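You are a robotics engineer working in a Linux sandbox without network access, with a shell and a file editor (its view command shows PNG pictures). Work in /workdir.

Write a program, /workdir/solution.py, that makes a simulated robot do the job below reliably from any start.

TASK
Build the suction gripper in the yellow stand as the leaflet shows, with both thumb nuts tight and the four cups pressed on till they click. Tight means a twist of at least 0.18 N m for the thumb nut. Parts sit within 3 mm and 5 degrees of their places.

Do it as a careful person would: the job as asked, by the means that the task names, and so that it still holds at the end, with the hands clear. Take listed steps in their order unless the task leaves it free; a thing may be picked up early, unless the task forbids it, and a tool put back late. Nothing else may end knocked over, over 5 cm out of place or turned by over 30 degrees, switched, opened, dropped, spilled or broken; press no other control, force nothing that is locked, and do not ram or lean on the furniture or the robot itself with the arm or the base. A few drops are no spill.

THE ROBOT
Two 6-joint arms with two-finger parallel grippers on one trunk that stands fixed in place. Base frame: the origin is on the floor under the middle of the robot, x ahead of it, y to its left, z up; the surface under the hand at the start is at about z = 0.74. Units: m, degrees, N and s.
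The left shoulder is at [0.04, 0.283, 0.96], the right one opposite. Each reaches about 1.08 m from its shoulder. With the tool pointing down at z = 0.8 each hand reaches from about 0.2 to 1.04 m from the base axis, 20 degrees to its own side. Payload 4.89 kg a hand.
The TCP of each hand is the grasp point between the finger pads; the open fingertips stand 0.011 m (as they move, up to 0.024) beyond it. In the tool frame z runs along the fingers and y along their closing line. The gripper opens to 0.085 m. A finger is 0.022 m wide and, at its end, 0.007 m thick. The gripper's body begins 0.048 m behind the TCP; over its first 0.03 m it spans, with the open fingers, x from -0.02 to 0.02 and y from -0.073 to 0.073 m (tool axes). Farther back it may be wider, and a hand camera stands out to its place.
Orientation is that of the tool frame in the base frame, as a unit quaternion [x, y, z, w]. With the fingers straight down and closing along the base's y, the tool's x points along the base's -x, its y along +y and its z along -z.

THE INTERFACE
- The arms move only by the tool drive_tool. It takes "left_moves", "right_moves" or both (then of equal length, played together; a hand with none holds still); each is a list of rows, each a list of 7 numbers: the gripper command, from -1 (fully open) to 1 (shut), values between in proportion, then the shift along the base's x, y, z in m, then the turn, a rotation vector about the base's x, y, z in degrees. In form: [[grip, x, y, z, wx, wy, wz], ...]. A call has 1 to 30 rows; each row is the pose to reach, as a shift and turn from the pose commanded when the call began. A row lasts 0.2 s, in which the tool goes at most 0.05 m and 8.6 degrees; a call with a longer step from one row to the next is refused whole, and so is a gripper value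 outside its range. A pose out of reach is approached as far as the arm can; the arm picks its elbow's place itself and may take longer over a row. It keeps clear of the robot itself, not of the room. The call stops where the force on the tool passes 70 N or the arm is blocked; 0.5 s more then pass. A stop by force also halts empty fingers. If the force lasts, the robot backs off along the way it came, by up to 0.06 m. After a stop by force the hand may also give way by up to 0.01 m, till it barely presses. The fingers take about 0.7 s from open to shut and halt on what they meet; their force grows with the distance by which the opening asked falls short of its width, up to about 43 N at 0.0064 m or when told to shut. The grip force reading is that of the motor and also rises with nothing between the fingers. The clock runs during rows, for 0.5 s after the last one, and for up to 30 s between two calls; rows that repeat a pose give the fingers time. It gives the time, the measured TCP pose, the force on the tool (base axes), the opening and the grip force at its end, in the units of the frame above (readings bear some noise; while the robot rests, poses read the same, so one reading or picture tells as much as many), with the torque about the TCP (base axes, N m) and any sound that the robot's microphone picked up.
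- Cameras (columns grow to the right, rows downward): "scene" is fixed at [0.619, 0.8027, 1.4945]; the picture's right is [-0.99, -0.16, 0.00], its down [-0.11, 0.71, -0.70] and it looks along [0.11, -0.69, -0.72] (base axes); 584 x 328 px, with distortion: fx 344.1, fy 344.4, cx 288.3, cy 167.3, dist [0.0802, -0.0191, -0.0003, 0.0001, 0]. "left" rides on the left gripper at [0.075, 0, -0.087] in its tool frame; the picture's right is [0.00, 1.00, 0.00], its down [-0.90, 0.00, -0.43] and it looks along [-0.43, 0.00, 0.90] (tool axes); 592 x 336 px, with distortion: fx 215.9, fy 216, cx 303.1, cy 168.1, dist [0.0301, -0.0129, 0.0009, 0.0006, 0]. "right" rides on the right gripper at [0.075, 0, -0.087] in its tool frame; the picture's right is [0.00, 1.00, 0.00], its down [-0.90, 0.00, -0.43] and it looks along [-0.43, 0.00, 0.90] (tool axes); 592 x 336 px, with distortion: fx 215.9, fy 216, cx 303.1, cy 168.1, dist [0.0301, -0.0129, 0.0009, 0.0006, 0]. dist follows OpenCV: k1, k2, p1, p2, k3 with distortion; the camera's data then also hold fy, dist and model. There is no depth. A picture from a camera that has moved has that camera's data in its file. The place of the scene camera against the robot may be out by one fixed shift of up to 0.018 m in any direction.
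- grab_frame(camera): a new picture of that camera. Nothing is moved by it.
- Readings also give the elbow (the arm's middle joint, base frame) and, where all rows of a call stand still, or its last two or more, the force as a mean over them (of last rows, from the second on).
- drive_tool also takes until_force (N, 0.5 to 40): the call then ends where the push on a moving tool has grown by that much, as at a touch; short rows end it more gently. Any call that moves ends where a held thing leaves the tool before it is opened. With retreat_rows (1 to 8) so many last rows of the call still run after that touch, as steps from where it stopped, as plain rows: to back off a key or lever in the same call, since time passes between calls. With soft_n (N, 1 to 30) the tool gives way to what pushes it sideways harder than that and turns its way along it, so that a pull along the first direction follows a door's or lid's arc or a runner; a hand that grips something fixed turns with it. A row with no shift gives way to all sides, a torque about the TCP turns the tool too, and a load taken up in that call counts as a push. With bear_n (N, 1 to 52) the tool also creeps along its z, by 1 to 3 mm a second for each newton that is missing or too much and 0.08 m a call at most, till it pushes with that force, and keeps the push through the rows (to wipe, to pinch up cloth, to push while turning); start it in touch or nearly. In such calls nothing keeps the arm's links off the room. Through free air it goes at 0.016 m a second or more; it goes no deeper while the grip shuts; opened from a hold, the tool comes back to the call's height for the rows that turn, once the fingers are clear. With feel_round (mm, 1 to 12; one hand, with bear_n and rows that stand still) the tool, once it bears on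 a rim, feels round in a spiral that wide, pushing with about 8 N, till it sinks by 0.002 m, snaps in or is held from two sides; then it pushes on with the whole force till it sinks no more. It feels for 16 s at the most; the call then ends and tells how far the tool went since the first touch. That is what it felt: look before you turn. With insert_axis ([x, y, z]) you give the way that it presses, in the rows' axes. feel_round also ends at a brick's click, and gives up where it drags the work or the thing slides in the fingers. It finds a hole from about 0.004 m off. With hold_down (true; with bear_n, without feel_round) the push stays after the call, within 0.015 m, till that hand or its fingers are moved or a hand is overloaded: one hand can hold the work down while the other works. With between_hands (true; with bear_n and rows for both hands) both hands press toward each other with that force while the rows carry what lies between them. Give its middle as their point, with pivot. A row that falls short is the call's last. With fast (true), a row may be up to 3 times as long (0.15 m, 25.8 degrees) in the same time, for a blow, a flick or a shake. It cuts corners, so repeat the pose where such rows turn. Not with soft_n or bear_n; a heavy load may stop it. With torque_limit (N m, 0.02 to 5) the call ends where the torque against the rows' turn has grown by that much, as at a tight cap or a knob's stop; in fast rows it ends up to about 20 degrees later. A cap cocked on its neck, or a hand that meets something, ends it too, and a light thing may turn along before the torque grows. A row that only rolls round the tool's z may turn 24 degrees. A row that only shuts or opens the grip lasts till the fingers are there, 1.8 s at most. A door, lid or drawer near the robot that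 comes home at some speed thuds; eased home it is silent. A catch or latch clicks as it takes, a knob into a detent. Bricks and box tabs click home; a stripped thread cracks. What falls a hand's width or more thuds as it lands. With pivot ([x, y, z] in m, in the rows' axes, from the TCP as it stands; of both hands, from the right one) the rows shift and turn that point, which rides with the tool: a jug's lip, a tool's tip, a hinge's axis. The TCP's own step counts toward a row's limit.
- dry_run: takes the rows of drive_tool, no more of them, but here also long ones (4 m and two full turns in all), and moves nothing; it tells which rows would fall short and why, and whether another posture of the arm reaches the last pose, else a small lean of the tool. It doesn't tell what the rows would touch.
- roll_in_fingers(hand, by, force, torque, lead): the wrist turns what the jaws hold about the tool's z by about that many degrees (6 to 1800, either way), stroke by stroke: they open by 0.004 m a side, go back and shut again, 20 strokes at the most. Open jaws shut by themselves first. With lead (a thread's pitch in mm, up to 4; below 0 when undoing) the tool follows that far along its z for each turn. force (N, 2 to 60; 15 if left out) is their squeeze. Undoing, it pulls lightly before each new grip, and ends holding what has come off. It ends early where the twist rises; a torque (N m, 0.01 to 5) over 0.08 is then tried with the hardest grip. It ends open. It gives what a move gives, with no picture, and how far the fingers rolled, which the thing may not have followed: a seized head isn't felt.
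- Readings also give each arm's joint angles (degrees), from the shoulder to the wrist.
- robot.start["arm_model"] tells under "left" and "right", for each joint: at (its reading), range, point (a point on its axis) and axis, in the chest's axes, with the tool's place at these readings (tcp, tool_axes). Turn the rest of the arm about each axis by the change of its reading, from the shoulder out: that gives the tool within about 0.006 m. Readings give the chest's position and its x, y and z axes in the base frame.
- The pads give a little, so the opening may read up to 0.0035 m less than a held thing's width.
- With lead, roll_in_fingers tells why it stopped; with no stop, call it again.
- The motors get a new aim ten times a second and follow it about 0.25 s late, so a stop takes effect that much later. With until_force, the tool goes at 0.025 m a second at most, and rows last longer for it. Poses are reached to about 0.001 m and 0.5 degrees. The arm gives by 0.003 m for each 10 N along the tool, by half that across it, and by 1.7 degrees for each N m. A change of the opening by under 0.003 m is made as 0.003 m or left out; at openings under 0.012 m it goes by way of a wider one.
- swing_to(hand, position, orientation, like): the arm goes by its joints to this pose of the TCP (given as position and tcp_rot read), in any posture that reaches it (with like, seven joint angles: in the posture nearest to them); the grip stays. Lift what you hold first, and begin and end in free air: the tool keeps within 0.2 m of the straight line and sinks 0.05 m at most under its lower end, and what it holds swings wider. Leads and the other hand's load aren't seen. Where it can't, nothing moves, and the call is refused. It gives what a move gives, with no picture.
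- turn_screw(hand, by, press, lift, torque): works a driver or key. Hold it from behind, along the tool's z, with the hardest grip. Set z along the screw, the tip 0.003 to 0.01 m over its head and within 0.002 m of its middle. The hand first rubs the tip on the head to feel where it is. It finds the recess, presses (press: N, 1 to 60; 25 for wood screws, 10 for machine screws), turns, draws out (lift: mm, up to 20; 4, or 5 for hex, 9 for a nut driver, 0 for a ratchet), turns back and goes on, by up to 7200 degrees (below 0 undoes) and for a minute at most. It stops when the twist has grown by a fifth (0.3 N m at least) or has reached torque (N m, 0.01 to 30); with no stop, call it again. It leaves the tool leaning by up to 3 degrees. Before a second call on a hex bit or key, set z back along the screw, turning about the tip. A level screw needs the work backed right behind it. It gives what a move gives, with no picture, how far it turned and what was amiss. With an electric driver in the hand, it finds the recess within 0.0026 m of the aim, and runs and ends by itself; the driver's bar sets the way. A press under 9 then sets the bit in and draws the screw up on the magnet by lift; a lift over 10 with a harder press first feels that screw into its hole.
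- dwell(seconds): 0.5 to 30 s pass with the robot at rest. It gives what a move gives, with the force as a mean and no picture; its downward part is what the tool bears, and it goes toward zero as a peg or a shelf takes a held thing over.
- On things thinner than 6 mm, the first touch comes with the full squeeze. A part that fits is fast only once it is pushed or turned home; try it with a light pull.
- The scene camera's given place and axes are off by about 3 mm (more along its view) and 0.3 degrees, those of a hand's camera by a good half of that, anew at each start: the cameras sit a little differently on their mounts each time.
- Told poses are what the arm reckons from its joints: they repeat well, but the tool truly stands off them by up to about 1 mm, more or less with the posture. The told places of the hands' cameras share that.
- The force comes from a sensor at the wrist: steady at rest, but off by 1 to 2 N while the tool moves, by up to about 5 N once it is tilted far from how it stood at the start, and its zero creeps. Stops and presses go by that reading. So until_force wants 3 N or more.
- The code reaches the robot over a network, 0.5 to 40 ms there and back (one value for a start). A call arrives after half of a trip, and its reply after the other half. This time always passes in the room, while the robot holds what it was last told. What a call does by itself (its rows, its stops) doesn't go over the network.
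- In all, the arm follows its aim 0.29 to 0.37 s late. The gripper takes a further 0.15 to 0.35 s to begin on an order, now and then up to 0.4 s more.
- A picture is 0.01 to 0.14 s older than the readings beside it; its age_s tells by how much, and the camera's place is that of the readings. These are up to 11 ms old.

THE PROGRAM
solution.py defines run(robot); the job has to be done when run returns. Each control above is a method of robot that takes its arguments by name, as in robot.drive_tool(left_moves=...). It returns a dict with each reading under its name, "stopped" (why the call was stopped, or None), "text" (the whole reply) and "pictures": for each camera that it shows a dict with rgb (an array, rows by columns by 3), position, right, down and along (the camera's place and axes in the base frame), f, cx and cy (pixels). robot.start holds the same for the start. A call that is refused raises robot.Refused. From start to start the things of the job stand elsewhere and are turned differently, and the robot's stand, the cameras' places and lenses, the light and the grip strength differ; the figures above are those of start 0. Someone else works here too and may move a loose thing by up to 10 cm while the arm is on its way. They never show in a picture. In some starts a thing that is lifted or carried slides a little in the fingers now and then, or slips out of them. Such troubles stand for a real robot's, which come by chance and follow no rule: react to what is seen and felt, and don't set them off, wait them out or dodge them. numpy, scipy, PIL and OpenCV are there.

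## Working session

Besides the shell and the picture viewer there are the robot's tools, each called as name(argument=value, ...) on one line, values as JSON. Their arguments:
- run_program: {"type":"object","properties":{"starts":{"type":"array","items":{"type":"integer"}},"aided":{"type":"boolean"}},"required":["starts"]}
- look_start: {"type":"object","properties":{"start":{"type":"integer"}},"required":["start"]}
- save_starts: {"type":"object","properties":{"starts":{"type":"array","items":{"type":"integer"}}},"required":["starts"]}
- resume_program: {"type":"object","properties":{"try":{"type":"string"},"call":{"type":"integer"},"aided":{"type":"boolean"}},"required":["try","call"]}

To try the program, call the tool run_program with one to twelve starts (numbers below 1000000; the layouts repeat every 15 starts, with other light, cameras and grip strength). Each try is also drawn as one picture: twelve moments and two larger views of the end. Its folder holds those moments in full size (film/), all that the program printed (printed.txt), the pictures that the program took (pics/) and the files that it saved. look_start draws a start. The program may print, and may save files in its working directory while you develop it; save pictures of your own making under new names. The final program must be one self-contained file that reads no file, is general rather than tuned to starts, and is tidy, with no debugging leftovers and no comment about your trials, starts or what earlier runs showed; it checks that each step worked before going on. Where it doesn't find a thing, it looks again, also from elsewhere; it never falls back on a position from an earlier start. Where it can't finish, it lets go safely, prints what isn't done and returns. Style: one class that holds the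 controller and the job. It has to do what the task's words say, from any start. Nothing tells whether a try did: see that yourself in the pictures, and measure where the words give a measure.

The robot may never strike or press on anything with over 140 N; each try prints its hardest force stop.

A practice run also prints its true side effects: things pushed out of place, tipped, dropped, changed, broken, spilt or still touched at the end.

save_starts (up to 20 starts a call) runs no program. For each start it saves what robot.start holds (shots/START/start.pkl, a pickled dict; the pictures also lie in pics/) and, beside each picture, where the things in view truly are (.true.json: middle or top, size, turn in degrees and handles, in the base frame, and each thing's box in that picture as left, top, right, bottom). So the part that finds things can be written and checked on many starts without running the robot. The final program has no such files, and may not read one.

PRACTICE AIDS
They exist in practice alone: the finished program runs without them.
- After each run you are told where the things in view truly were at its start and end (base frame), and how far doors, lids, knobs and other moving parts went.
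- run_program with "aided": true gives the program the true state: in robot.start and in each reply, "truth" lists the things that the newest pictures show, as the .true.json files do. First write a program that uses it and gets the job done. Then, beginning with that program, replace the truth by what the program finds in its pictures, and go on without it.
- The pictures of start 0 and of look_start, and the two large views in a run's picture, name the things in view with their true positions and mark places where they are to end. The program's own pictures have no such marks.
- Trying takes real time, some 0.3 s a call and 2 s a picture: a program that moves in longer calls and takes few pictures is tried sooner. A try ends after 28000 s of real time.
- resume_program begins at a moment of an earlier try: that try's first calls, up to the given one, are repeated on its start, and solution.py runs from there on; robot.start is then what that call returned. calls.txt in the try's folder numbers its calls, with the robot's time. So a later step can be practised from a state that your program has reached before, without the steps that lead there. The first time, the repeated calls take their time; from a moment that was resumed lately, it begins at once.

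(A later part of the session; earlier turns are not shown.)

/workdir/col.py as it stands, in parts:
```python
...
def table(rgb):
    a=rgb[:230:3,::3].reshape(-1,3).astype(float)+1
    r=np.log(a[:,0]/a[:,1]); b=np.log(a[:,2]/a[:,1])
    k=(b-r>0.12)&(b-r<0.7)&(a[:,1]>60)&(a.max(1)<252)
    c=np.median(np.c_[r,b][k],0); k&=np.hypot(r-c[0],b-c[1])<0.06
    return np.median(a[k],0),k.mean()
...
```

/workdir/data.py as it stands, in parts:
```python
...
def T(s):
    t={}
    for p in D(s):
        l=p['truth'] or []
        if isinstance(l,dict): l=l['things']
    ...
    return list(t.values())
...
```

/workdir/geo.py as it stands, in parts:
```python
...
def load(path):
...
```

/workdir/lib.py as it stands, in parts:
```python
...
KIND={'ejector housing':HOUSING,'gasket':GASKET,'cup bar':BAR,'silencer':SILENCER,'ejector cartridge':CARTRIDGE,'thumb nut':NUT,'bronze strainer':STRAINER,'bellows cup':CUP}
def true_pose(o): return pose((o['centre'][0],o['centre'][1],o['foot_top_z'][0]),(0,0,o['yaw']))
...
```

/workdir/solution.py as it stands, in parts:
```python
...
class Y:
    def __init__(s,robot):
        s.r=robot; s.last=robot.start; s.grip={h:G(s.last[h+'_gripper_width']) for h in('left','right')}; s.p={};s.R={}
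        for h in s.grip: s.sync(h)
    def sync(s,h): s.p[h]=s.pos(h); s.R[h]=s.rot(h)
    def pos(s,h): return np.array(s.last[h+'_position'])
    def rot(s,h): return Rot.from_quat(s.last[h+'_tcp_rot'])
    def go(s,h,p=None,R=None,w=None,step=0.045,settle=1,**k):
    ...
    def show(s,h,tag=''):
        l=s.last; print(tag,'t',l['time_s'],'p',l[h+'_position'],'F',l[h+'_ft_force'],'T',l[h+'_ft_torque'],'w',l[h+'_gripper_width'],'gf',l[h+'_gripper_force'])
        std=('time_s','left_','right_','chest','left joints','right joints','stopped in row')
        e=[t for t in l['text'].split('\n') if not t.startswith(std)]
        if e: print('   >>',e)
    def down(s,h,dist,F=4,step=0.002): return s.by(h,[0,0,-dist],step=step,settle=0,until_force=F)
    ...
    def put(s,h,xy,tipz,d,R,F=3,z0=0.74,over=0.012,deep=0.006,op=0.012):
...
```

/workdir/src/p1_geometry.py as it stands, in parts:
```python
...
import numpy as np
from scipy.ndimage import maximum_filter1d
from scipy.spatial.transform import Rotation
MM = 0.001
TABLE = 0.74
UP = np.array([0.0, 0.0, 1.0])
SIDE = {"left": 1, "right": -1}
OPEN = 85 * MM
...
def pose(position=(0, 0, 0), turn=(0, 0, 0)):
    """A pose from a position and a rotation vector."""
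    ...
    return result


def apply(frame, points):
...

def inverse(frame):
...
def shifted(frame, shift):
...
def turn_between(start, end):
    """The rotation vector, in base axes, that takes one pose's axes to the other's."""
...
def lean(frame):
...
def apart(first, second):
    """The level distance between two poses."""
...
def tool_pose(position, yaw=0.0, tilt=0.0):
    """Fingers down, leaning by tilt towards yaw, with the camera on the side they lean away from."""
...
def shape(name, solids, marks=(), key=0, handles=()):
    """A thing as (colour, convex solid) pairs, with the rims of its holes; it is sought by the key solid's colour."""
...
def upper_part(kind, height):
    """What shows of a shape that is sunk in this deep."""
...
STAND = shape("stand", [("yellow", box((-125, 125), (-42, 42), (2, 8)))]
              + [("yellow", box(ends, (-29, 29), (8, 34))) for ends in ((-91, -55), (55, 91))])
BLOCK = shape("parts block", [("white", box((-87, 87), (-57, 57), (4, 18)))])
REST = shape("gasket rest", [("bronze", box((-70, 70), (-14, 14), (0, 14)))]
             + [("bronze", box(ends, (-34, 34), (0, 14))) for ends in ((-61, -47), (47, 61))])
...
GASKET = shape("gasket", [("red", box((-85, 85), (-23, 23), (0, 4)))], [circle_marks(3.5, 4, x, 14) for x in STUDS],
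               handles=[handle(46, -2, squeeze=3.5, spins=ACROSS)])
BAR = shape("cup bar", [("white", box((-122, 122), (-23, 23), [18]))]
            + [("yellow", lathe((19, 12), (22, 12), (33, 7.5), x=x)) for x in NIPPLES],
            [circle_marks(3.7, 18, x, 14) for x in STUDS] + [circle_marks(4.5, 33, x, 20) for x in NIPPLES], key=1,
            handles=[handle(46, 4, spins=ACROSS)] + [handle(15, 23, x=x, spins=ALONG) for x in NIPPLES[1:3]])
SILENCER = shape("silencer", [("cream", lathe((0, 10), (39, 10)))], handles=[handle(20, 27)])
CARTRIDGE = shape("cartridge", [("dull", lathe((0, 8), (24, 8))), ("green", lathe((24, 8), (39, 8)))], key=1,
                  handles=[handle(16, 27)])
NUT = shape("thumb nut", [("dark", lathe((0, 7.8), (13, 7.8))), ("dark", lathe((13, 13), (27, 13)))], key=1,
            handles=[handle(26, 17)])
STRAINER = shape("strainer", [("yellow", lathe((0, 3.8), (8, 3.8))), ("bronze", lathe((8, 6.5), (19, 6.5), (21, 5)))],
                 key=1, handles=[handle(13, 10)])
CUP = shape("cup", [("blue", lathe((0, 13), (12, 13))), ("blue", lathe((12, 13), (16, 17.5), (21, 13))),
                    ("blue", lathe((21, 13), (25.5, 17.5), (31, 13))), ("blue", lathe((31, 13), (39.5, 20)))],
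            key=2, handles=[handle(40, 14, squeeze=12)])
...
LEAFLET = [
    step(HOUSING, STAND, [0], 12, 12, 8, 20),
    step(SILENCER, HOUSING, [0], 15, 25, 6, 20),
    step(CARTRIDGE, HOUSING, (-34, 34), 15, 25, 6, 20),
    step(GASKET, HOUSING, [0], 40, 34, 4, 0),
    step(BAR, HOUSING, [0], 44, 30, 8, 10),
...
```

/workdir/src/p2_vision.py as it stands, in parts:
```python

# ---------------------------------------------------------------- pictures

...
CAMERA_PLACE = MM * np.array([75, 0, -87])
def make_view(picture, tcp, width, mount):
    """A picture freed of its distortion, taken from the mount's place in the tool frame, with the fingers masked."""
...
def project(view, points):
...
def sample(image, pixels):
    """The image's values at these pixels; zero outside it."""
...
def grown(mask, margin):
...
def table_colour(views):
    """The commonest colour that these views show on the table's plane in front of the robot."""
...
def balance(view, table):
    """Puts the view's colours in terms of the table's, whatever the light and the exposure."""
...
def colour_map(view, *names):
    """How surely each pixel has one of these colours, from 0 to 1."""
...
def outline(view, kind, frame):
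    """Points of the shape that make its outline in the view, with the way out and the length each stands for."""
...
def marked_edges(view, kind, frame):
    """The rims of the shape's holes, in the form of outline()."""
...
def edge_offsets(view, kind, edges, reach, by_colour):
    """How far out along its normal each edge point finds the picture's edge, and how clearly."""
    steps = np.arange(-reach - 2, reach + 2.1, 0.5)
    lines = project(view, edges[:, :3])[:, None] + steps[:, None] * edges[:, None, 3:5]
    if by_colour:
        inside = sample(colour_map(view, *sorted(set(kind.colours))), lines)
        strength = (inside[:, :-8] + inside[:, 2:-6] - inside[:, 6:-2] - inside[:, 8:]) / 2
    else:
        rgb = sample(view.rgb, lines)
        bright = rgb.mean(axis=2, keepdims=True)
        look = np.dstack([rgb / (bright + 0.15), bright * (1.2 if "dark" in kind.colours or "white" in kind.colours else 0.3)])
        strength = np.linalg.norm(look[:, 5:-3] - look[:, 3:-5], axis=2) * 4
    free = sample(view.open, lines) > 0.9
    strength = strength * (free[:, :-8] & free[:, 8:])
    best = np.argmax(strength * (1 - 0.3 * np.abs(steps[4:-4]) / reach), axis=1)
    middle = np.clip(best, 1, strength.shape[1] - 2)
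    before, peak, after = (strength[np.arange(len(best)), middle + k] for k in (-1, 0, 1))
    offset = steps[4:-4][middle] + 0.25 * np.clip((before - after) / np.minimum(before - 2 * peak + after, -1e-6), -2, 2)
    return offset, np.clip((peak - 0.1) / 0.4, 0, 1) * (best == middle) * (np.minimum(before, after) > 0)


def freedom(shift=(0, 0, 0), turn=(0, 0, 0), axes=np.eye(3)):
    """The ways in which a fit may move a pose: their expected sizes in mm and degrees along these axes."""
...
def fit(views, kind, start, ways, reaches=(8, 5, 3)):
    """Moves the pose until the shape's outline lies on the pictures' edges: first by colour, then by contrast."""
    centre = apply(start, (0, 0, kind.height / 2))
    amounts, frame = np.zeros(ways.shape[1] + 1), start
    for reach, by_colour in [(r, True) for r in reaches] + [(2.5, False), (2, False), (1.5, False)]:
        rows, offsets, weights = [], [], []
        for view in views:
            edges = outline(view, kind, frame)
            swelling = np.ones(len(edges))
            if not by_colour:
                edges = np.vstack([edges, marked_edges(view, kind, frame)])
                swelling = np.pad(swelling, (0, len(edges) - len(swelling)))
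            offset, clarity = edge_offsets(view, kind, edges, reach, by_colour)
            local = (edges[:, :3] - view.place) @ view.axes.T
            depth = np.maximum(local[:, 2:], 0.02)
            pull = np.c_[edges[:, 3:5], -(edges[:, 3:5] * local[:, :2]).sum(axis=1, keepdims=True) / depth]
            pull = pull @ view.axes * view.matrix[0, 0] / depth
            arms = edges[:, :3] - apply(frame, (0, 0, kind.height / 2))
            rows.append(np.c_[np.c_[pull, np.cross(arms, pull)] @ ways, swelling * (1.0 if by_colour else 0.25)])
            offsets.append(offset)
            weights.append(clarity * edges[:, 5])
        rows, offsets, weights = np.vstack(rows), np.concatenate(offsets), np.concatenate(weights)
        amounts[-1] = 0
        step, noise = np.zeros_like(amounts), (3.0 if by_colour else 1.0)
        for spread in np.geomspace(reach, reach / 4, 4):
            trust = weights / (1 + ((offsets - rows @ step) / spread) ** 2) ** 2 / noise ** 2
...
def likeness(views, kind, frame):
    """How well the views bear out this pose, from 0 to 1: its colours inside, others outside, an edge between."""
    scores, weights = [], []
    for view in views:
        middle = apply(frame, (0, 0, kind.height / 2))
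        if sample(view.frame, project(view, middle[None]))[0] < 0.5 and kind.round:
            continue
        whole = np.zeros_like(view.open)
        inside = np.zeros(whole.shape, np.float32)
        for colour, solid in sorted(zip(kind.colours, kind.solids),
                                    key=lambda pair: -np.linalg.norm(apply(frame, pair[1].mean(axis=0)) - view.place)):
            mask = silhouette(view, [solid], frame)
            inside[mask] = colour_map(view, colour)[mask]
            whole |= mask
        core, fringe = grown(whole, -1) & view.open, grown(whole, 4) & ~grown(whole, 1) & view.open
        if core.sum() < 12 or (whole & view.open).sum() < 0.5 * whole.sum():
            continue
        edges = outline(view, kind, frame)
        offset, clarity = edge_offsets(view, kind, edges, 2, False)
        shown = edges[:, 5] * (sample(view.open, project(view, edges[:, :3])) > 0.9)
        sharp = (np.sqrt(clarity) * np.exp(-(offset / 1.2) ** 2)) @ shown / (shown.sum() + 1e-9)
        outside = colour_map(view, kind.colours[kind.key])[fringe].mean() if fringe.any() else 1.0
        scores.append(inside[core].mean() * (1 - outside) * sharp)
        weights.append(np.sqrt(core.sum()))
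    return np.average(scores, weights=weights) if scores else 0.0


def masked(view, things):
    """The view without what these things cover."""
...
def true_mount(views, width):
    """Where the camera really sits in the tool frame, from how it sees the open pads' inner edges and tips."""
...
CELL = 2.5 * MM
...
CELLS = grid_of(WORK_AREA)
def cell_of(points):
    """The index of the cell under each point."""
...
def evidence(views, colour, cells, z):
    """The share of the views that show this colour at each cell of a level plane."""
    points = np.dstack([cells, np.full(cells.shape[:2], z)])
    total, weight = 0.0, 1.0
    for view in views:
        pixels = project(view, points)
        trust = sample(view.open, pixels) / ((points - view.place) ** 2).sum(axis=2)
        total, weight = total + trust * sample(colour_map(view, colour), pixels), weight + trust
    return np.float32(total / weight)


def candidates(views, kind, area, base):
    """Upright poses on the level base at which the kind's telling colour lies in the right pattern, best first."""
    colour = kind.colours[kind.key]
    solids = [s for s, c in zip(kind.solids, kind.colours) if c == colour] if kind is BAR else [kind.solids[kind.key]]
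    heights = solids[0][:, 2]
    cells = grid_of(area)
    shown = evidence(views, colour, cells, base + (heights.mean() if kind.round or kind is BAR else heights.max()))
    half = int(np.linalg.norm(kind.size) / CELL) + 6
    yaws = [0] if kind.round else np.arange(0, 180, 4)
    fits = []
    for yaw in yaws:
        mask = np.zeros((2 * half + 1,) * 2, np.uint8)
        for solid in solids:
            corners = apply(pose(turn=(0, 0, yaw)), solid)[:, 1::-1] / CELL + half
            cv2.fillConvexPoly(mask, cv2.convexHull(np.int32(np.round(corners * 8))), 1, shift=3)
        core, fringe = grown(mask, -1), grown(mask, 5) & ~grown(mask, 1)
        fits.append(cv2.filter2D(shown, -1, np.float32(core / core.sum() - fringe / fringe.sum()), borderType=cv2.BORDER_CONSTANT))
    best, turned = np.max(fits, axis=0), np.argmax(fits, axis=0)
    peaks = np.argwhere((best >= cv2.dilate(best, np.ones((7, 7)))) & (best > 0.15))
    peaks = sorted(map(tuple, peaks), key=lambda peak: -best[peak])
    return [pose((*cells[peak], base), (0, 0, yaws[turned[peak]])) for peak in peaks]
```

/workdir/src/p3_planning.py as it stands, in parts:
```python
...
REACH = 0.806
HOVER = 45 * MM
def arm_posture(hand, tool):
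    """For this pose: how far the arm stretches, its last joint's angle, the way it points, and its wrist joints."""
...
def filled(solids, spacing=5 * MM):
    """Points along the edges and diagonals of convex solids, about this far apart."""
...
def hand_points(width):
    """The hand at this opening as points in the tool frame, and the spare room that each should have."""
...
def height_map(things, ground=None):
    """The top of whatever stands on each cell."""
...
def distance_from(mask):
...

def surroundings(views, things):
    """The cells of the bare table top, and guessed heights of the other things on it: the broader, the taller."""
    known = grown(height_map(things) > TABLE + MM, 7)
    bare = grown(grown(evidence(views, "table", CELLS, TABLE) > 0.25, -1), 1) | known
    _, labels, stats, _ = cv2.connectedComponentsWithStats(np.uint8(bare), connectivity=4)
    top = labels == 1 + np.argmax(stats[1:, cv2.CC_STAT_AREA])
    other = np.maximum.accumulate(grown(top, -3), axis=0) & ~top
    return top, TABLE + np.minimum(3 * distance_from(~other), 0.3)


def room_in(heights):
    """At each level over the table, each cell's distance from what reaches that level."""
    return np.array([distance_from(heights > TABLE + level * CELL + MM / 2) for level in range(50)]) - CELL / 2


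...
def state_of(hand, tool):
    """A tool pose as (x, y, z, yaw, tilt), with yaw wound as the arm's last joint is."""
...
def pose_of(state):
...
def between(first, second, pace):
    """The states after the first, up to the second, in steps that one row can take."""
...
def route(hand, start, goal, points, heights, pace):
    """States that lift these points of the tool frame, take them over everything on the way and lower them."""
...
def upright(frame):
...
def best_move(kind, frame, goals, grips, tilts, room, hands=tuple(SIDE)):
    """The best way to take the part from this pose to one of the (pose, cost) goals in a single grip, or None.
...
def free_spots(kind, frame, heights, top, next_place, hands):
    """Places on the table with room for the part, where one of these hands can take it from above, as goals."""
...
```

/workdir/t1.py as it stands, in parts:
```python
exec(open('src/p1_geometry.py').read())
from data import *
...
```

View /workdir/pics/a.png

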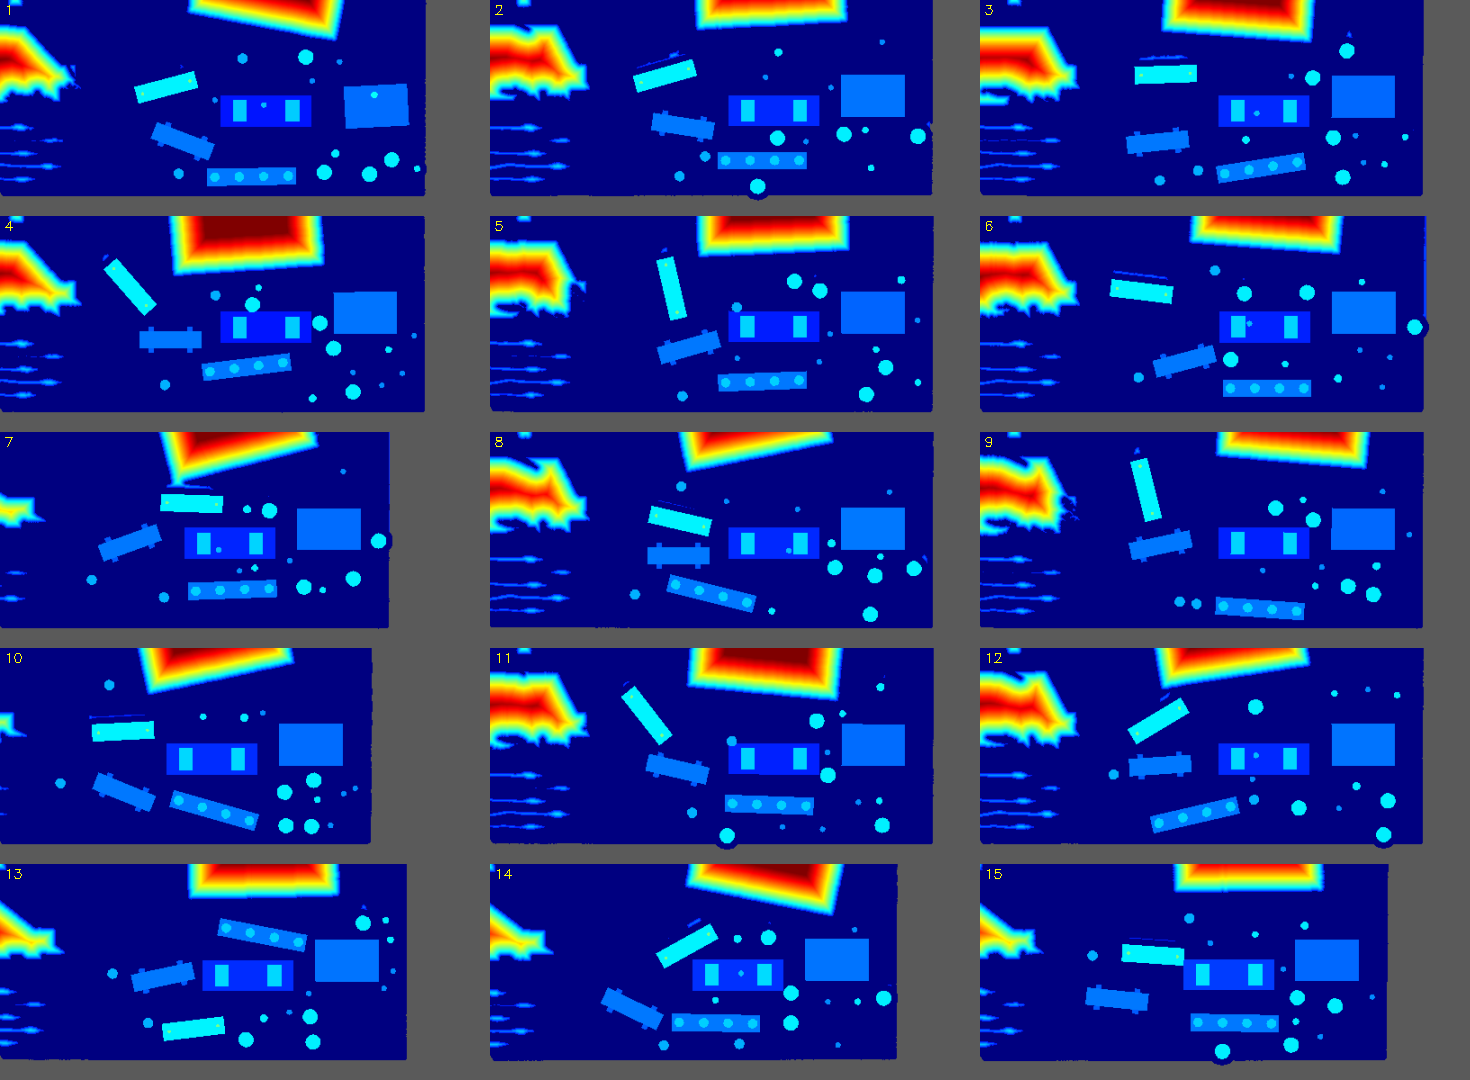

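```bash
cd /workdir && python3 - <<'E'
s=open('src/p3_planning.py').read()
old=s[s.index('def surroundings'):s.index('def room_in')]
new='''def surroundings(views, things):
    """Guessed heights of whatever else is on the table: the broader it is, the taller."""
    for view in views:
        view.maps[("table",)] = np.maximum(colour_map(view, "table"), view.open & ~grown(masked(view, things).open, -2))
    bare = evidence(views, "table", CELLS, TABLE) > 0.25
    other = np.maximum.accumulate(grown(bare & table_top(views), -3), axis=0) & ~bare
    return TABLE + np.minimum(3 * distance_from(~other), 0.3)


'''
open('src/p3_planning.py','w').write(s.replace(old,new))
s=open('src/p1_geometry.py').read()
s=s.replace('import maximum_filter1d','import binary_fill_holes, maximum_filter1d')
open('src/p1_geometry.py','w').write(s)
s=open('src/p2_vision.py').read()
old=s[s.index('def candidates'):]
new='''def table_top(views):
    """The cells of the table, with the things that stand free on it."""
    bare = grown(grown(evidence(views, "table", CELLS, TABLE) > 0.25, -1), 1)
    _, labels, stats, _ = cv2.connectedComponentsWithStats(np.uint8(bare), connectivity=4)
    top = np.pad(labels == 1 + np.argmax(stats[1:, cv2.CC_STAT_AREA]), 20)
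    return binary_fill_holes(grown(grown(top, 16), -16))[20:-20, 20:-20]


def candidates(views, kind, allowed, base):
    """Upright poses on the base heights at which the kind's telling colour lies in the right pattern, best first."""
    colour = kind.colours[kind.key]
    solids = [s for s, c in zip(kind.solids, kind.colours) if c == colour] if kind is BAR else [kind.solids[kind.key]]
    heights, base = solids[0][:, 2], np.broadcast_to(base, allowed.shape)
    shown = evidence(views, colour, CELLS, base + (heights.mean() if kind.round or kind is BAR else heights.max()))
    half = int(np.linalg.norm(kind.size) / CELL) + 6
    yaws = [0] if kind.round else np.arange(0, 180, 4)
    fits = []
    for yaw in yaws:
        mask = np.zeros((2 * half + 1,) * 2, np.uint8)
        for solid in solids:
            corners = apply(pose(turn=(0, 0, yaw)), solid)[:, 1::-1] / CELL + half
            cv2.fillConvexPoly(mask, cv2.convexHull(np.int32(np.round(corners * 8))), 1, shift=3)
        core, fringe = grown(mask, -1), grown(mask, 5) & ~grown(mask, 1)
        fits.append(cv2.filter2D(shown, -1, np.float32(core / core.sum() - fringe / fringe.sum()), borderType=cv2.BORDER_CONSTANT))
    best, turned = np.max(fits, axis=0), np.argmax(fits, axis=0)
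    peaks = np.argwhere((best >= cv2.dilate(best, np.ones((7, 7)))) & (best > 0.12) & allowed)
    peaks = sorted(map(tuple, peaks), key=lambda peak: -best[peak])
    return [pose((*CELLS[peak], base[peak]), (0, 0, yaws[turned[peak]])) for peak in peaks]


def middle(kind, frame):
    return apply(frame, (0, 0, kind.height / 2))


def lowest(kind, frame):
    return apply(frame, np.vstack(kind.solids))[:, 2].min()


def attitudes(kind, frame):
    """The ways in which a round part may stand or lie with its key solid where it is in this upright pose."""
    key = kind.solids[kind.key].mean(axis=0)
    turns = [pose(), pose(turn=(180, 0, 0))]
    turns += [pose(turn=(0, 0, yaw)) @ pose(turn=(0, 84 if kind is CUP else 90, 0)) for yaw in range(0, 360, 30)]
    return [shifted(turn, frame[:3, 3] - (*apply(turn, key)[:2], lowest(kind, turn))) for turn in turns]


def resting_ways(kind, frame, shift, rise):
    """How a fit may move a part that rests on something: along it, round the upright, and a little up or down."""
    spins = not kind.round or 8 < lean(frame) < 172
    return freedom((shift, shift, rise), (0, 0, (15 if kind.round else 5) * spins))


def best_fit(views, kind, starts, rise):
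    """The likeliest of the poses fitted from these starts, with its likeness."""
    showing = sorted((view for view in views if sample(view.open, project(view, middle(kind, starts[0])[None]))[0] > 0.5),
                     key=lambda view: np.linalg.norm(view.place - starts[0][:3, 3]))
    views = showing[:3] if kind.round and showing else views
    frames = [fit(views, kind, start, resting_ways(kind, start, 10, rise), (6, 4, 3)) for start in starts]
    return max(((likeness(views, kind, frame), frame) for frame in frames), key=lambda pair: pair[0])
'''
s=s.replace(old,new)
s=s.replace('''    points = np.dstack([cells, np.full(cells.shape[:2], z)])''','''    points = np.dstack([cells, np.broadcast_to(z, cells.shape[:2])])''')
s=s.replace('''        middle = apply(frame, (0, 0, kind.height / 2))
        if sample(view.frame, project(view, middle[None]))[0] < 0.5 and kind.round:''','''        if kind.round and sample(view.frame, project(view, middle(kind, frame)[None]))[0] < 0.5:''')
s=s.replace('''    centre = apply(start, (0, 0, kind.height / 2))''','''    centre = middle(kind, start)''').replace('''edges[:, :3] - apply(frame, (0, 0, kind.height / 2))''','''edges[:, :3] - middle(kind, frame)''')
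s=s.replace('''    middle = np.clip(best, 1, strength.shape[1] - 2)
    before, peak, after = (strength[np.arange(len(best)), middle + k] for k in (-1, 0, 1))
    offset = steps[4:-4][middle] +''','''    inner = np.clip(best, 1, strength.shape[1] - 2)
    before, peak, after = (strength[np.arange(len(best)), inner + k] for k in (-1, 0, 1))
    offset = steps[4:-4][inner] +''').replace('(best == middle)','(best == inner)')
open('src/p2_vision.py','w').write(s)
E
cat > src/p4_builder.py <<'E'


# ---------------------------------------------------------------- the robot at work

# Poses (x, y, z, yaw, tilt) from which the hand cameras overlook the table, and where an idle hand waits.
OVERLOOK = {"left": [(0.715, 0.45, 0.953, 0, 0), (0.88, 0.45, 0.984, 0, 20), (0.86, 0.132, 0.987, -10, 22), (0.715, 0.15, 0.953, 0, 0)],
            "right": [(0.715, -0.3, 0.953, 0, 0), (0.88, -0.3, 0.984, 0, 20), (0.86, -0.062, 0.987, 10, 22), (0.715, -0.08, 0.953, 0, 0)]}
PARKED = {hand: (0.58, 0.45 * side, 1.05, 0, 0) for hand, side in SIDE.items()}
SURE = 0.25


class GripperBuilder:
    """Moves the arms, keeps track of the things on the table and works through the leaflet."""

    def __init__(self, robot):
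        self.robot, self.reading = robot, robot.start
        self.opening = dict.fromkeys(SIDE, OPEN)
        self.mount = dict.fromkeys(SIDE, CAMERA_PLACE)
        self.table_colour = {}
        self.parked = set()
        self.things = []
        self.top = np.ones(CELLS.shape[:2], bool)
        self.ground = height_map([]) + 0.1

    # -------------------------------------------------------- moving

    def tool(self, hand):
        frame = pose(self.reading[hand + "_position"])
        frame[:3, :3] = Rotation.from_quat(self.reading[hand + "_tcp_rot"]).as_matrix()
        return frame

    def width(self, hand):
        return self.reading[hand + "_gripper_width"]

    def drive(self, hand, frames, **options):
        """Runs the tool through these poses; returns why it was stopped, or None."""
        grip = float(np.clip(1 - 2 * self.opening[hand] / OPEN, -1, 1))
        for first in range(0, len(frames), 22):
            here = self.tool(hand)
            rows = [[grip, *(frame - here)[:3, 3].tolist(), *turn_between(here, frame).tolist()] for frame in frames[first:first + 22]]
            self.reading = self.robot.drive_tool(**{hand + "_moves": rows}, **options)
            if self.reading["stopped"]:
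                self.note('stopped', self.reading["stopped"][:60], self.tool(hand)[:3, 3], self.reading[hand + "_ft_force"]) #dbg
                return self.reading["stopped"]
        return None

    def line(self, hand, goal, pace=0.02, **options):
        states = between(state_of(hand, self.tool(hand)), state_of(hand, goal), pace)
        return self.drive(hand, [pose_of(state) for state in states] + [goal], **options)

    def rise(self, hand, height=HOVER):
        return self.line(hand, shifted(pose_of(state_of(hand, self.tool(hand))), height * UP))

    def settle(self, hand, goal):
        """Brings the tool to the pose exactly.  The arm ignores tiny moves, so each correction starts with a hop."""
        for _ in range(3):
            stopped = self.line(hand, shifted(goal, 4 * MM * UP)) or self.line(hand, goal)
            if stopped or apart(self.tool(hand), goal) < 0.3 * MM:
                break
        return stopped

    def jaws(self, hand, opening):
        self.opening[hand] = opening
        self.drive(hand, [self.tool(hand)])

    def travel(self, hand, goal, load=None):
        """Takes the hand, with the part that it holds, over everything to the pose; the other hand keeps away."""
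        for other in set(SIDE) - {hand} - self.parked:
            self.parked = {hand, other}
            self.opening[other] = OPEN
            self.travel(other, pose_of(PARKED[other]))
        self.parked = set(SIDE) - {hand}
        points = np.vstack([hand_points(round(width, 3))[0] for width in (self.width(hand), self.opening[hand])])
        if load:
            points = np.vstack([points, apply(load.held, filled(load.kind.solids, 10 * MM))])
        states = route(hand, self.tool(hand), goal, points, self.heights(load), 0.03 if load else 0.04)
        return self.drive(hand, [pose_of(state) for state in states] + [goal])

    # -------------------------------------------------------- looking

    def heights(self, without=None):
        return height_map([thing for thing in self.known() if thing is not without], self.ground)

    def known(self, kind=None):
        return [thing for thing in self.things if thing.frame is not None and (kind is None or thing.kind is kind)]

    def view_of(self, hand, picture, reading):
        return make_view(picture, reading[hand + "_position"], reading[hand + "_gripper_width"], self.mount[hand])

    def look(self, hand):
        view = self.view_of(hand, self.robot.grab_frame(camera=hand)["pictures"][hand], self.reading)
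        if hand in self.table_colour:
            balance(view, self.table_colour[hand])
        self.saw(hand, view) #dbg
        return view

    def overlook(self):
        """Views of the whole table.  The first ones also tell each camera's colours and its true place."""
        views = []
        for hand, states in OVERLOOK.items():
            self.opening[hand], own = OPEN, []
            for state in states:
                self.travel(hand, pose_of(state))
                own.append(self.look(hand))
            if hand not in self.table_colour:
                self.table_colour[hand] = table_colour(own)
                for view in own:
                    balance(view, self.table_colour[hand])
                self.mount[hand] = true_mount(own, self.width(hand))
                for view in own:
                    view.place = apply(view.tool, self.mount[hand])
            views += own
        return views

    def find(self, views, kind, count, allowed, fallen=False):
        """Poses of up to count things of this kind that aren't known yet, the likeliest first."""
        base = height_map(self.known()) if fallen else TABLE + (REST.height if kind is GASKET else 0)
        found = []
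        for start in candidates(views, kind, allowed, base)[:count + len(self.known(kind)) + 3]:
            if all(np.linalg.norm(middle(kind, start) - middle(kind, thing.frame)) > 1.5 * kind.size[1] for thing in self.known(kind)):
                found.append(best_fit(views, kind, attitudes(kind, start) if fallen and kind.round else [start], 3))
        frames = []
        for score, frame in sorted(found, key=lambda pair: -pair[0]):
            self.note('  found', kind.name, score, middle(kind, frame), lean(frame)) #dbg
            if score > SURE and all(apart(frame, other) > 1.5 * kind.size[1] for other in frames):
                sunk = TABLE - (frame[2, 3] if upright(frame) else lowest(kind, frame))
                frames.append(shifted(frame, sunk * UP) if sunk > -3 * MM else frame)
        return frames[:count]

    def survey(self):
        views = self.overlook()
        self.top = table_top(views)
        for kind, count in [(STAND, 1), (BLOCK, 1)] + [(step.kind, len(step.seats)) for step in LEAFLET]:
            frames = self.find(views, kind, count, self.top)
            self.things += [Record(kind=kind, frame=frame, built=kind is STAND) for frame in frames + [None] * (count - len(frames))]
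        self.things += [Record(kind=REST, frame=shifted(gasket.frame, -REST.height * UP), built=False) for gasket in self.known(GASKET)]
        self.ground = surroundings(views, self.known())

    def inspect(self, place, height):
        """Views of a place from two sides and from this height."""
        hand = min(SIDE, key=lambda hand: arm_posture(hand, tool_pose(place)).stretch)
        self.opening[hand], views = OPEN, []
        for yaw in (-50, 50):
            for tilt in range(0, 40, 5):
                tool = tool_pose((0, 0, 0), yaw, tilt)
                tool = shifted(tool, place - apply(tool, CAMERA_PLACE + height * np.array([-0.35, 0, 0.94])))
                if arm_posture(hand, tool).stretch < REACH:
                    break
            arm = arm_posture(hand, tool)
            tool = shifted(tool, -arm.ahead * max(arm.stretch - REACH, 0))
            points = apply(tool, hand_points(OPEN)[0])
            self.travel(hand, shifted(tool, UP * max((self.heights()[cell_of(points)] - points[:, 2]).max() + 20 * MM, 0)))
            views.append(self.look(hand))
        return views

    def search(self, part, place):
        """Looks for a part round a place, then all over the table, and has a close look at what it finds."""
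        part.frame = None
        place = np.r_[place[:2], TABLE]
        near = self.top & (np.linalg.norm(CELLS - place[:2], axis=2) < 0.16)
        frames = self.find(self.inspect(place, 0.27), part.kind, 1, near, True) or self.find(self.overlook(), part.kind, 1, self.top, True)
        if frames:
            place = middle(part.kind, frames[0])
            near = np.linalg.norm(CELLS - place[:2], axis=2) < 0.04
            part.frame = (self.find(self.inspect(place, 0.19), part.kind, 1, near, True) or [None])[0]
        self.note('search', part.kind.name, None if part.frame is None else (middle(part.kind, part.frame), lean(part.frame))) #dbg

    # -------------------------------------------------------- handling

    def plan(self, part, step, seat):
        """The move that takes the part to its seat, else one that stands it where a later move can."""
        kind, frame = part.kind, part.frame
        heights = self.heights(part)
        room, body = room_in(heights), kind.handles[0]
        if upright(frame) and step:
            grips = [(body, max(body.floor, TABLE + 1.2 * MM - frame[2, 3]), 1)]
            move = best_move(kind, frame, [(seat, 0)], grips, range(-step.tilt, step.tilt + 1, 10), room)
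            if move:
                return Record(**vars(move), final=True)
        hands = [hand for hand in SIDE if arm_posture(hand, tool_pose(seat[:3, 3] + HOVER * UP)).stretch < REACH]
        goals = free_spots(kind, frame, heights, self.top, seat, hands or list(SIDE))
        grips, tilts = [(grip, max(grip.floor, 1.2 * MM), 1) for grip in kind.handles], range(-45, 46, 5)
        if kind.round and not upright(frame):
            radius = kind.solids[kind.key][:, 0].max()
            grips, tilts = [(body, max(kind.solids[kind.key][:, 2].mean() - 14 * MM, 2 * MM), radius - 1.5 * MM)], range(-60, 61, 5)
        move = best_move(kind, frame, goals, grips, tilts, room)
        return move and Record(**vars(move), final=False)

    def holds(self, hand, grip):
        return grip.width - grip.squeeze + MM < self.width(hand) < grip.width + 4 * MM

    def pick(self, part, move):
        """Has a last look at the part and grasps it; False if it wasn't where it was thought to be."""
        hand, grip, kind = move.hand, move.grip, part.kind
        self.opening[hand] = grip.width + 14 * MM
        self.travel(hand, shifted(move.pick, HOVER * UP))
        view = self.look(hand)
        frame = fit([view], kind, part.frame, resting_ways(kind, part.frame, 6, 0))
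        self.note('hover', likeness([view], kind, frame), (frame - part.frame)[:3, 3] / MM, turn_between(part.frame, frame)[2]); self.shot('hover', view, kind, frame) #dbg
        if likeness([view], kind, frame) < SURE:
            self.search(part, middle(kind, part.frame))
            return False
        part.frame = frame
        goal = frame @ inverse(move.held)
        if apart(goal, move.pick) > 5 * MM:
            return False
        self.line(hand, shifted(goal, (HOVER - 8 * MM) * UP))
        if not self.line(hand, goal, 5 * MM, until_force=8):
            self.jaws(hand, grip.width - grip.squeeze)
            self.note('grip', self.width(hand) / MM, self.reading[hand + "_gripper_force"], (self.tool(hand) - goal)[:3, 3] / MM) #dbg
            if self.holds(hand, grip):
                view = self.look(hand)
                ahead = np.cross(view.tool[:3, 1], UP)
                frame = shifted(frame, view.tool[:3, 1] * ((view.tool - goal)[:3, 3] @ view.tool[:3, 1]))
                frame = fit([view], kind, frame, freedom((2, 0, 0), axes=np.c_[ahead, view.tool[:3, 1], UP]), (4, 3))
                part.held = inverse(view.tool) @ frame
                self.note('held', likeness([view], kind, frame), (part.held - move.held)[:3, 3] / MM); self.shot('held', view, kind, frame) #dbg
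                return True
        self.let_go(hand, grip)
        self.search(part, middle(kind, part.frame))
        return False

    def let_go(self, hand, grip):
        self.jaws(hand, grip.width + 8 * MM)
        self.rise(hand)

    def carry(self, part, move, goal):
        """Carries the part to the tool pose; False if it was lost on the way."""
        if not self.travel(move.hand, goal, part) and self.holds(move.hand, move.grip):
            return True
        return self.lost(part, move)

    def lost(self, part, move):
        self.note('LOST', part.kind.name, self.width(move.hand) / MM, self.reading["text"][-200:].replace('\n', ' | ')) #dbg
        place = middle(part.kind, self.tool(move.hand) @ part.held)
        self.let_go(move.hand, move.grip)
        self.search(part, place)
        return False

    def put_down(self, part, move):
        hand, goal = move.hand, move.put @ move.held @ inverse(part.held)
        if self.carry(part, move, shifted(goal, 15 * MM * UP)):
            self.in_hand(part, self.look(hand)) #dbg
            self.line(hand, shifted(goal, -5 * MM * UP), 1.5 * MM, until_force=3)
            self.note('put down', (self.tool(hand) - goal)[:3, 3] / MM) #dbg
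            part.frame = shifted(move.put @ move.held, (*(self.tool(hand) - goal)[:2, 3], 0))
            self.let_go(hand, move.grip)

    def in_hand(self, part, view):
        """The part's pose in the fingers as the view shows it."""
        frame = fit([view], part.kind, view.tool @ part.held, freedom((3, 0, 3), (0, 5, 0), view.tool[:3, :3]), (6, 4, 3))
        held = inverse(view.tool) @ frame
        self.note('in hand', likeness([view], part.kind, frame), (middle(part.kind, held) - middle(part.kind, part.held)) / MM, turn_between(part.held, held)[1]); self.shot('inhand', view, part.kind, frame) #dbg
        return held

    def refit(self, host, views, hiding=()):
        """Fits a piece of the assembly anew, apart from what was put on it since or is held before it."""
        built = [thing for thing in self.known() if thing.built]
        later = [Record(kind=thing.showing, frame=thing.frame) for thing in built if thing.built > host.built]
        views = [masked(view, later + list(hiding)) for view in views]
        frame = fit(views, host.kind, host.frame, freedom((3, 3, 0), (0, 0, 1.5)), (5, 3))
        self.note('host', host.kind.name, likeness(views, host.kind, frame), (frame - host.frame)[:3, 3] / MM, turn_between(host.frame, frame)[2]); self.shot('host', views[0], host.kind, frame) #dbg
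        host.frame = frame

    def insert(self, part, move, step, host):
        """Brings the held part over its seat, aims by a fresh look and presses it in."""
        hand, kind = move.hand, part.kind
        seat = inverse(host.frame) @ move.put @ move.held
        views = []
        for side in [0] if kind.round else (-65 * MM, 65 * MM):
            over = shifted(move.put, (step.entry + (12 if kind.round else 25) * MM) * UP + side * move.put[:3, 1])
            if not self.carry(part, move, over):
                return False
            view = self.look(hand)
            held = self.in_hand(part, view)
            views.append(masked(view, [Record(kind=kind, frame=view.tool @ held)]))
        self.refit(host, views)
        goal = host.frame @ seat @ inverse(part.held)
        if self.settle(hand, shifted(goal, (step.entry + 4 * MM) * UP)):
            return self.lost(part, move)
        self.note('aim', (self.tool(hand) - goal)[:3, 3] / MM) #dbg
        self.line(hand, shifted(goal, -6 * MM * UP), 2 * MM, until_force=step.force)
        self.note('pressed', (self.tool(hand) - goal)[:3, 3] / MM, self.reading[hand + "_ft_force"], 'snap' in self.reading["text"]) #dbg
        if (self.tool(hand) - goal)[2, 3] > (8 * MM if kind is NUT else 2.5 * MM):
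            self.drive(hand, [self.tool(hand)] * 4, bear_n=max(step.force, 9), feel_round=4, insert_axis=[0, 0, -1])
            self.note('felt', (self.tool(hand) - goal)[:3, 3] / MM, self.reading[hand + "_ft_force"], self.reading["text"][-250:].replace('\n', ' | ')) #dbg
        if kind is NUT:
            self.tighten(hand)
        part.frame, part.showing = host.frame @ seat, upper_part(kind, step.entry if kind in (SILENCER, CARTRIDGE, STRAINER) else 0)
        self.let_go(hand, move.grip)
        view = self.look(hand)
        frame = fit([view], part.showing, part.frame, freedom((0, 0, 4)) if kind.round else freedom((2, 2, 0), (0, 0, 1)), (6, 4, 3))
        self.note('check', likeness([view], part.showing, frame), (frame - part.frame)[:3, 3] / MM); self.shot('check', view, part.showing, frame) #dbg
        if likeness([view], part.showing, frame) < 0.1:
            self.search(part, middle(kind, part.frame))
            return False
        part.frame = part.frame if kind.round else frame
        part.built = 1 + sum(thing.built > 0 for thing in self.things)
        return True

    def tighten(self, hand):
        for _ in range(6):
            if self.quick: self.reading = self.robot.roll_in_fingers(hand=hand, by=360, force=20, torque=0.25, lead=1.0); return True #dbg
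            self.reading = self.robot.roll_in_fingers(hand=hand, by=1800, force=20, torque=0.25, lead=1.0)
            self.note('rolled', self.reading["stopped"], self.tool(hand)[:3, 3]) #dbg
            if self.reading["stopped"]:
                return "torque asked" in self.reading["stopped"]
        return False

    # -------------------------------------------------------- the job

    def install(self, step, seat):
        """Gets one more part of the step's kind into this seat."""
        host = self.known(step.host)[0]
        for _ in range(10):
            target = host.frame @ seat
            loose = [thing for thing in self.things if thing.kind is step.kind and not thing.built]
            for part in loose:
                if part.frame is None:
                    self.search(part, target[:3, 3])
            loose = sorted((part for part in loose if part.frame is not None), key=lambda part: -part.frame[1, 3])
            part, move = next(((part, move) for part in loose for move in [self.plan(part, step, target)] if move), (None, None))
            self.note('PLAN', step.kind.name, move and (move.final, move.hand, move.score, state_of(move.hand, move.pick), state_of(move.hand, move.put))) #dbg
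            if move and self.pick(part, move):
                if not move.final:
                    self.put_down(part, move)
                elif self.insert(part, move, step, host):
                    return True
        return False

    def clear_stand(self):
        stand = self.known(STAND)[0]
        for _ in range(8):
            strays = [part for part in self.known() if part.kind.round
                      and np.all(np.abs(apply(inverse(stand.frame), middle(part.kind, part.frame))[:2]) < np.array([0.1, 0.04]))]
            if not strays:
                return
            move = self.plan(strays[0], None, stand.frame)
            self.note('PLAN clear', move and (move.final, move.hand, move.score, state_of(move.hand, move.pick), state_of(move.hand, move.put))) #dbg
            if move and self.pick(strays[0], move):
                self.put_down(strays[0], move)

    def build(self):
        self.survey()
        self.clear_stand()
        for step in LEAFLET:
            host = self.known(step.host)[0]
            for seat in sorted(step.seats, key=lambda seat: -(host.frame @ seat)[1, 3]):
                if not self.install(step, seat):
                    print("Not done:", step.kind.name)
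                    return
        for hand in SIDE:
            self.travel(hand, pose_of(PARKED[hand]))


def run(robot):
    GripperBuilder(robot).build()
E
cat > src/dev.py <<'E'


import pickle, time, traceback
def _fmt(x):
    if isinstance(x, (float, np.floating)): return '%.4g' % x if abs(x) >= 10 else '%.3f' % x
    if isinstance(x, np.ndarray): return '[' + ' '.join(_fmt(float(v)) if abs(v) < 1.2 else '%.1f' % v for v in x.ravel()) + ']'
    if isinstance(x, (list, tuple)): return '(' + ' '.join(map(_fmt, x)) + ')'
    return str(x)
class Dev(GripperBuilder):
    quick = QUICK
    def __init__(self, robot):
        super().__init__(robot); self.log = open('log.txt', 'w'); self.n = 0; self.shots = []; self.pics = []
    def note(self, *a):
        self.log.write('%5.0f ' % self.reading['time_s'] + ' '.join(map(_fmt, a)) + '\n'); self.log.flush()
    def view_of(self, hand, picture, reading):
        self.pics.append(dict({k: v for k, v in picture.items() if k != 'rgb'}, png=cv2.imencode('.png', picture['rgb'])[1], hand=hand, p=reading[hand + '_position'], w=reading[hand + '_gripper_width'], t=reading['time_s'],
                              things=[(t.kind.name, t.frame, t.built) for t in self.things]))
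        return super().view_of(hand, picture, reading)
    def saw(self, hand, view): view.n = len(self.pics) - 1
    def shot(self, tag, view, kind, frame):
        e = np.vstack([outline(view, kind, frame), marked_edges(view, kind, frame)]); u = project(view, e[:, :3])
        self.shots.append(dict(tag=tag, n=view.n, kind=kind.name, frame=frame, u=np.float32(u[sample(view.open, u) > 0.5]), t=self.reading['time_s']))
    def dump(self):
        pickle.dump(dict(pics=self.pics, shots=self.shots, mount=self.mount, table=self.table_colour, top=self.top, ground=self.ground), open('dev.pkl', 'wb'))
def run(robot):
    b = Dev(robot)
    try: (TEST if 'TEST' in globals() else Dev.build)(b)
    except Exception: print(traceback.format_exc()[-700:]); b.note(traceback.format_exc())
    b.dump()
E
cat > mk.sh <<'E'
#!/bin/sh
# mk.sh final | mk.sh QUICK(0/1) [test file]
cd /workdir
if [ "$1" = final ]; then cat src/p[1-4]*.py | grep -v '#dbg$' > solution.py
else (cat src/p[1-4]*.py; echo "QUICK=$1"; cat src/dev.py $2) > solution.py; fi
python3 -m py_compile solution.py && wc -l solution.py
E
chmod +x mk.sh
cat > t13.py <<'E'
from lib import *
import time,sys
np.set_printoptions(suppress=True,precision=3,linewidth=200)
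class Off(GripperBuilder):
    def __init__(s,n):
        super().__init__(Record(start={})); s.n=n
    def note(s,*a): pass
    def overlook(s):
        from t12 import views
        return views(s.n)
for n in map(int,sys.argv[1:]):
    t0=time.time(); b=Off(n); b.survey(); tt=T(n); err=[]
    for t in b.things:
        if t.frame is None: err.append('MISSING '+t.kind.name); continue
        tr=[true_pose(o) for o in tt if KIND.get(o['name']) and KIND[o['name']].name==t.kind.name]
        if tr:
            e=min(np.linalg.norm((t.frame-g)[:3,3]) for g in tr)*1000
            if e>3: err.append('%s %.0f'%(t.kind.name,e))
    t1=time.time(); out=[]
    stand=b.known(STAND)[0]
    for p in b.known():
        if p.kind.round and np.all(np.abs(apply(inverse(stand.frame),p.frame[:3,3])[:2])<(0.1,0.04)):
            m=b.plan(p,None,stand.frame); p.frame=m.put@m.held; out.append('clear')
    for st in LEAFLET:
        host=b.known(st.host)[0]; out.append('|'+st.kind.name[:4])
        for seat in sorted(st.seats,key=lambda s:-(host.frame@s)[1,3]):
            for k in range(4):
                loose=sorted([t for t in b.known(st.kind) if not t.built],key=lambda p:-p.frame[1,3])
                p,m=next(((p,m) for p in loose for m in [b.plan(p,st,host.frame@seat)] if m),(None,None))
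                if not m: out.append('FAIL'); break
                out.append('%s%s%d%s'%(m.hand[0].upper() if m.final else m.hand[0],'h' if m.grip.x else '',round(state_of(m.hand,m.pick)[4]),'(%.0f)'%m.score if m.score<10 else '')); p.frame=m.put@m.held
                if m.final: p.built=True; break
    print(n,err,'%.0fs %.0fs'%(t1-t0,time.time()-t1),*out)
E
(python3 t13.py 1 2 3 4 5 6 7 8 > /tmp/a.txt 2>&1 &  python3 t13.py 9 10 11 12 13 14 15 > /tmp/b.txt 2>&1; wait; cat /tmp/a.txt /tmp/b.txt)
```

```text
1 ['cartridge 5', 'MISSING thumb nut', 'MISSING strainer', 'MISSING strainer'] 5s 1s |hous L0 |sile L0 |cart R20 R10 |gask L0 |cup  L0 |thum l25 L0 FAIL |stra L-20 R20 FAIL FAIL |cup r30 L0 L0 L0 R0
2 [] 5s 1s |hous L0 |sile l35 L0 |cart R10 R0 |gask L0 |cup  L0 |thum L0 l0 R0 |stra L-20 L0 R10 R20 |cup L0 L0 R0 R0
3 ['MISSING strainer', 'MISSING strainer'] 5s 1s |hous L0 |sile L0 |cart R10 R0 |gask L0 |cup  L0 |thum L0 R0 |stra R20 L10 FAIL FAIL |cup R20 L10 R0 R20
4 [] 5s 1s |hous L0 |sile L0 |cart L20 R10 |gask L0 |cup  L0 |thum L0 l5 l0 l0 l0 |stra L0 L10 R10 R0 |cup l5 L0 R20 R10 R0
5 ['MISSING strainer', 'MISSING strainer'] 5s 1s |hous L0 |sile R10 |cart R10 R0 |gask L0 |cup  L0 |thum L0 l0 R0 |stra L0 R10 FAIL FAIL |cup R-20 R20 R0 R0
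6 ['strainer 581', 'cup 3'] 5s 1s |hous L0 |sile L0 |cart L0 R10 |gask L0 |cup  L0 |thum L0 l20 R0 |stra L0 L20 R10 R0 |cup L0 L-10 R10 R0
7 ['strainer 581', 'MISSING strainer', 'MISSING strainer'] 5s 1s |hous L10 |sile L10 |cart L0 L0 |gask L0 |cup  L0 |thum L0 L0 |stra L0 L0 FAIL FAIL |cup L-10 L0 L10 R10
8 ['MISSING strainer', 'MISSING strainer'] 4s 1s |hous L0 |sile R0 |cart L0 R0 |gask L0 |cup  L0 |thum L0 l15 R0 |stra R20 R10 FAIL FAIL |cup L10 L0 R0 R0
9 ['MISSING thumb nut', 'strainer 599', 'MISSING strainer'] 5s 1s |hous L10 |sile R0 |cart R20 R0 |gask L0 |cup  L0 |thum L0 FAIL |stra L-10 L10 R0 FAIL |cup R-20 R10 R0 R0
10 ['MISSING thumb nut', 'strainer 786'] 5s 1s |hous L0 |sile L20 |cart L10 L0 |gask L0 |cup  L0 |thum L0 FAIL |stra L0 L0 L0 L10 |cup L0 L0 L0 L0
11 [] 5s 1s |hous L10 |sile r25 L0 |cart R10 R0 |gask L0 |cup  L0 |thum L0 l0 R0 |stra L0 L0 R20 R0 |cup L0 R20 R10 R0
12 ['MISSING strainer', 'MISSING strainer'] 5s 1s |hous L0 |sile R0 |cart r25 L0 R20 |gask L0 |cup  L0 |thum L0 R0 |stra L10 L10 FAIL FAIL |cup l35 L0 L0 R0 R0
13 [] 5s 1s |hous L0 |sile L0 |cart R20 R10 |gask L0 |cup  lh15 L0 |thum L0 L0 |stra L0 L0 R20 R10 |cup L0 L0 L0 R20
14 ['gasket 5', 'strainer 630', 'MISSING strainer'] 5s 1s |hous L0 |sile L10 |cart L0 L20 |gask L0 |cup  L0 |thum L0 L0 |stra L10 L10 L0 FAIL |cup L20 L0 L0 R10
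15 ['housing 4', 'silencer 6', 'cartridge 3', 'cartridge 7', 'gasket 4', 'cup bar 5', 'thumb nut 7', 'thumb nut 6', 'strainer 606', 'strainer 6', 'MISSING strainer', 'cup 7', 'cup 6', 'cup 6'] 5s 1s |hous L0 |sile R20 |cart L20 L0 |gask L0 |cup  L0 |thum L0 l15 L0 |stra L10 L10 R20 FAIL |cup L0 L0 L0 L10
```

```bash
cd /workdir && cat > t14.py <<'E'
from t12 import *
np.set_printoptions(suppress=True,precision=2,linewidth=200)
for s in (15,14,1):
    d=D(s); tt=T(s)
    for h,idx in (('left',range(4)),('right',range(4,8))):
        V=views(s,idx); print(s,h,'mount',(apply(inverse(V[0].tool),V[0].place)-CAMERA_PLACE)*1000, d[idx[0]]['f'],d[idx[0]]['cx'],d[idx[0]]['cy'],d[idx[0]]['dist'],d[idx[0]]['w'])
        E=[]
        for o in tt:
            k=KIND.get(o['name'])
            if k in (CUP,CARTRIDGE,SILENCER,NUT):
                f=fit(V,k,true_pose(o),freedom((10,10,0)),(8,6,4,3))
                if likeness(V,k,f)>0.3: E.append((f-true_pose(o))[:2,3]*1000)
        print('    ',*E)
E
python3 t14.py
```

```text
15 left mount [0.37 0.68 0.3 ] 215.9 303.1 168.1 [ 0.03 -0.01  0.    0.    0.  ] 0.0851
     [ 0.15 -8.18] [ 0.99 -7.99] [-2.06 -1.89] [ 1.3  -1.07] [-2.11 -3.3 ] [-0.93 -7.56] [-3.51 -6.21] [  1.69 -10.79]
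15 right mount [ 0.45  1.31 -0.2 ] 215.9 303.1 168.1 [ 0.03 -0.01  0.    0.    0.  ] 0.0851
     [ 1.77 -0.7 ] [ 0.76 -0.16] [ 1.05 -1.55] [3.98 0.32] [ 1.96 -0.31] [ 1.59 -0.25] [ 1.03 -0.02] [ 0.88 -0.94]
14 left mount [-2.74 -0.55 -0.62] 215.9 303.1 168.1 [ 0.03 -0.01  0.    0.    0.  ] 0.0853
     [ 3.44 -4.31] [1.11 0.32] [2.09 0.03] [ 1.75 -0.65] [-1.08 -1.02] [ 1.15 -0.33] [ 1.94 -0.69] [ 0.48 -1.85]
14 right mount [-0.46  0.25 -0.34] 215.9 303.1 168.1 [ 0.03 -0.01  0.    0.    0.  ] 0.0853
     [0.84 0.21] [ 0.04 -0.25] [1.68 2.86] [0.93 0.58] [0.98 0.96] [1.5  1.45] [0.7  0.32] [ 1.42 -0.08]
1 left mount [-2.05  0.46 -0.38] 215.9 303.1 168.1 [ 0.03 -0.01  0.    0.    0.  ] 0.0853
     [-0.04  2.01] [0.49 0.69] [0.09 0.41] [ 0.8  -0.28] [0.09 0.8 ]
1 right mount [-0.97  0.79 -3.66] 215.9 303.1 168.1 [ 0.03 -0.01  0.    0.    0.  ] 0.0853
     [ 0.22 -1.25] [-0.36 -0.67] [-0.56 -0.77] [-1.03 -2.17] [-0.15 -1.37] [-0.18 -1.32] [ 0.64 -1.21] [-0.72 -1.  ]
```

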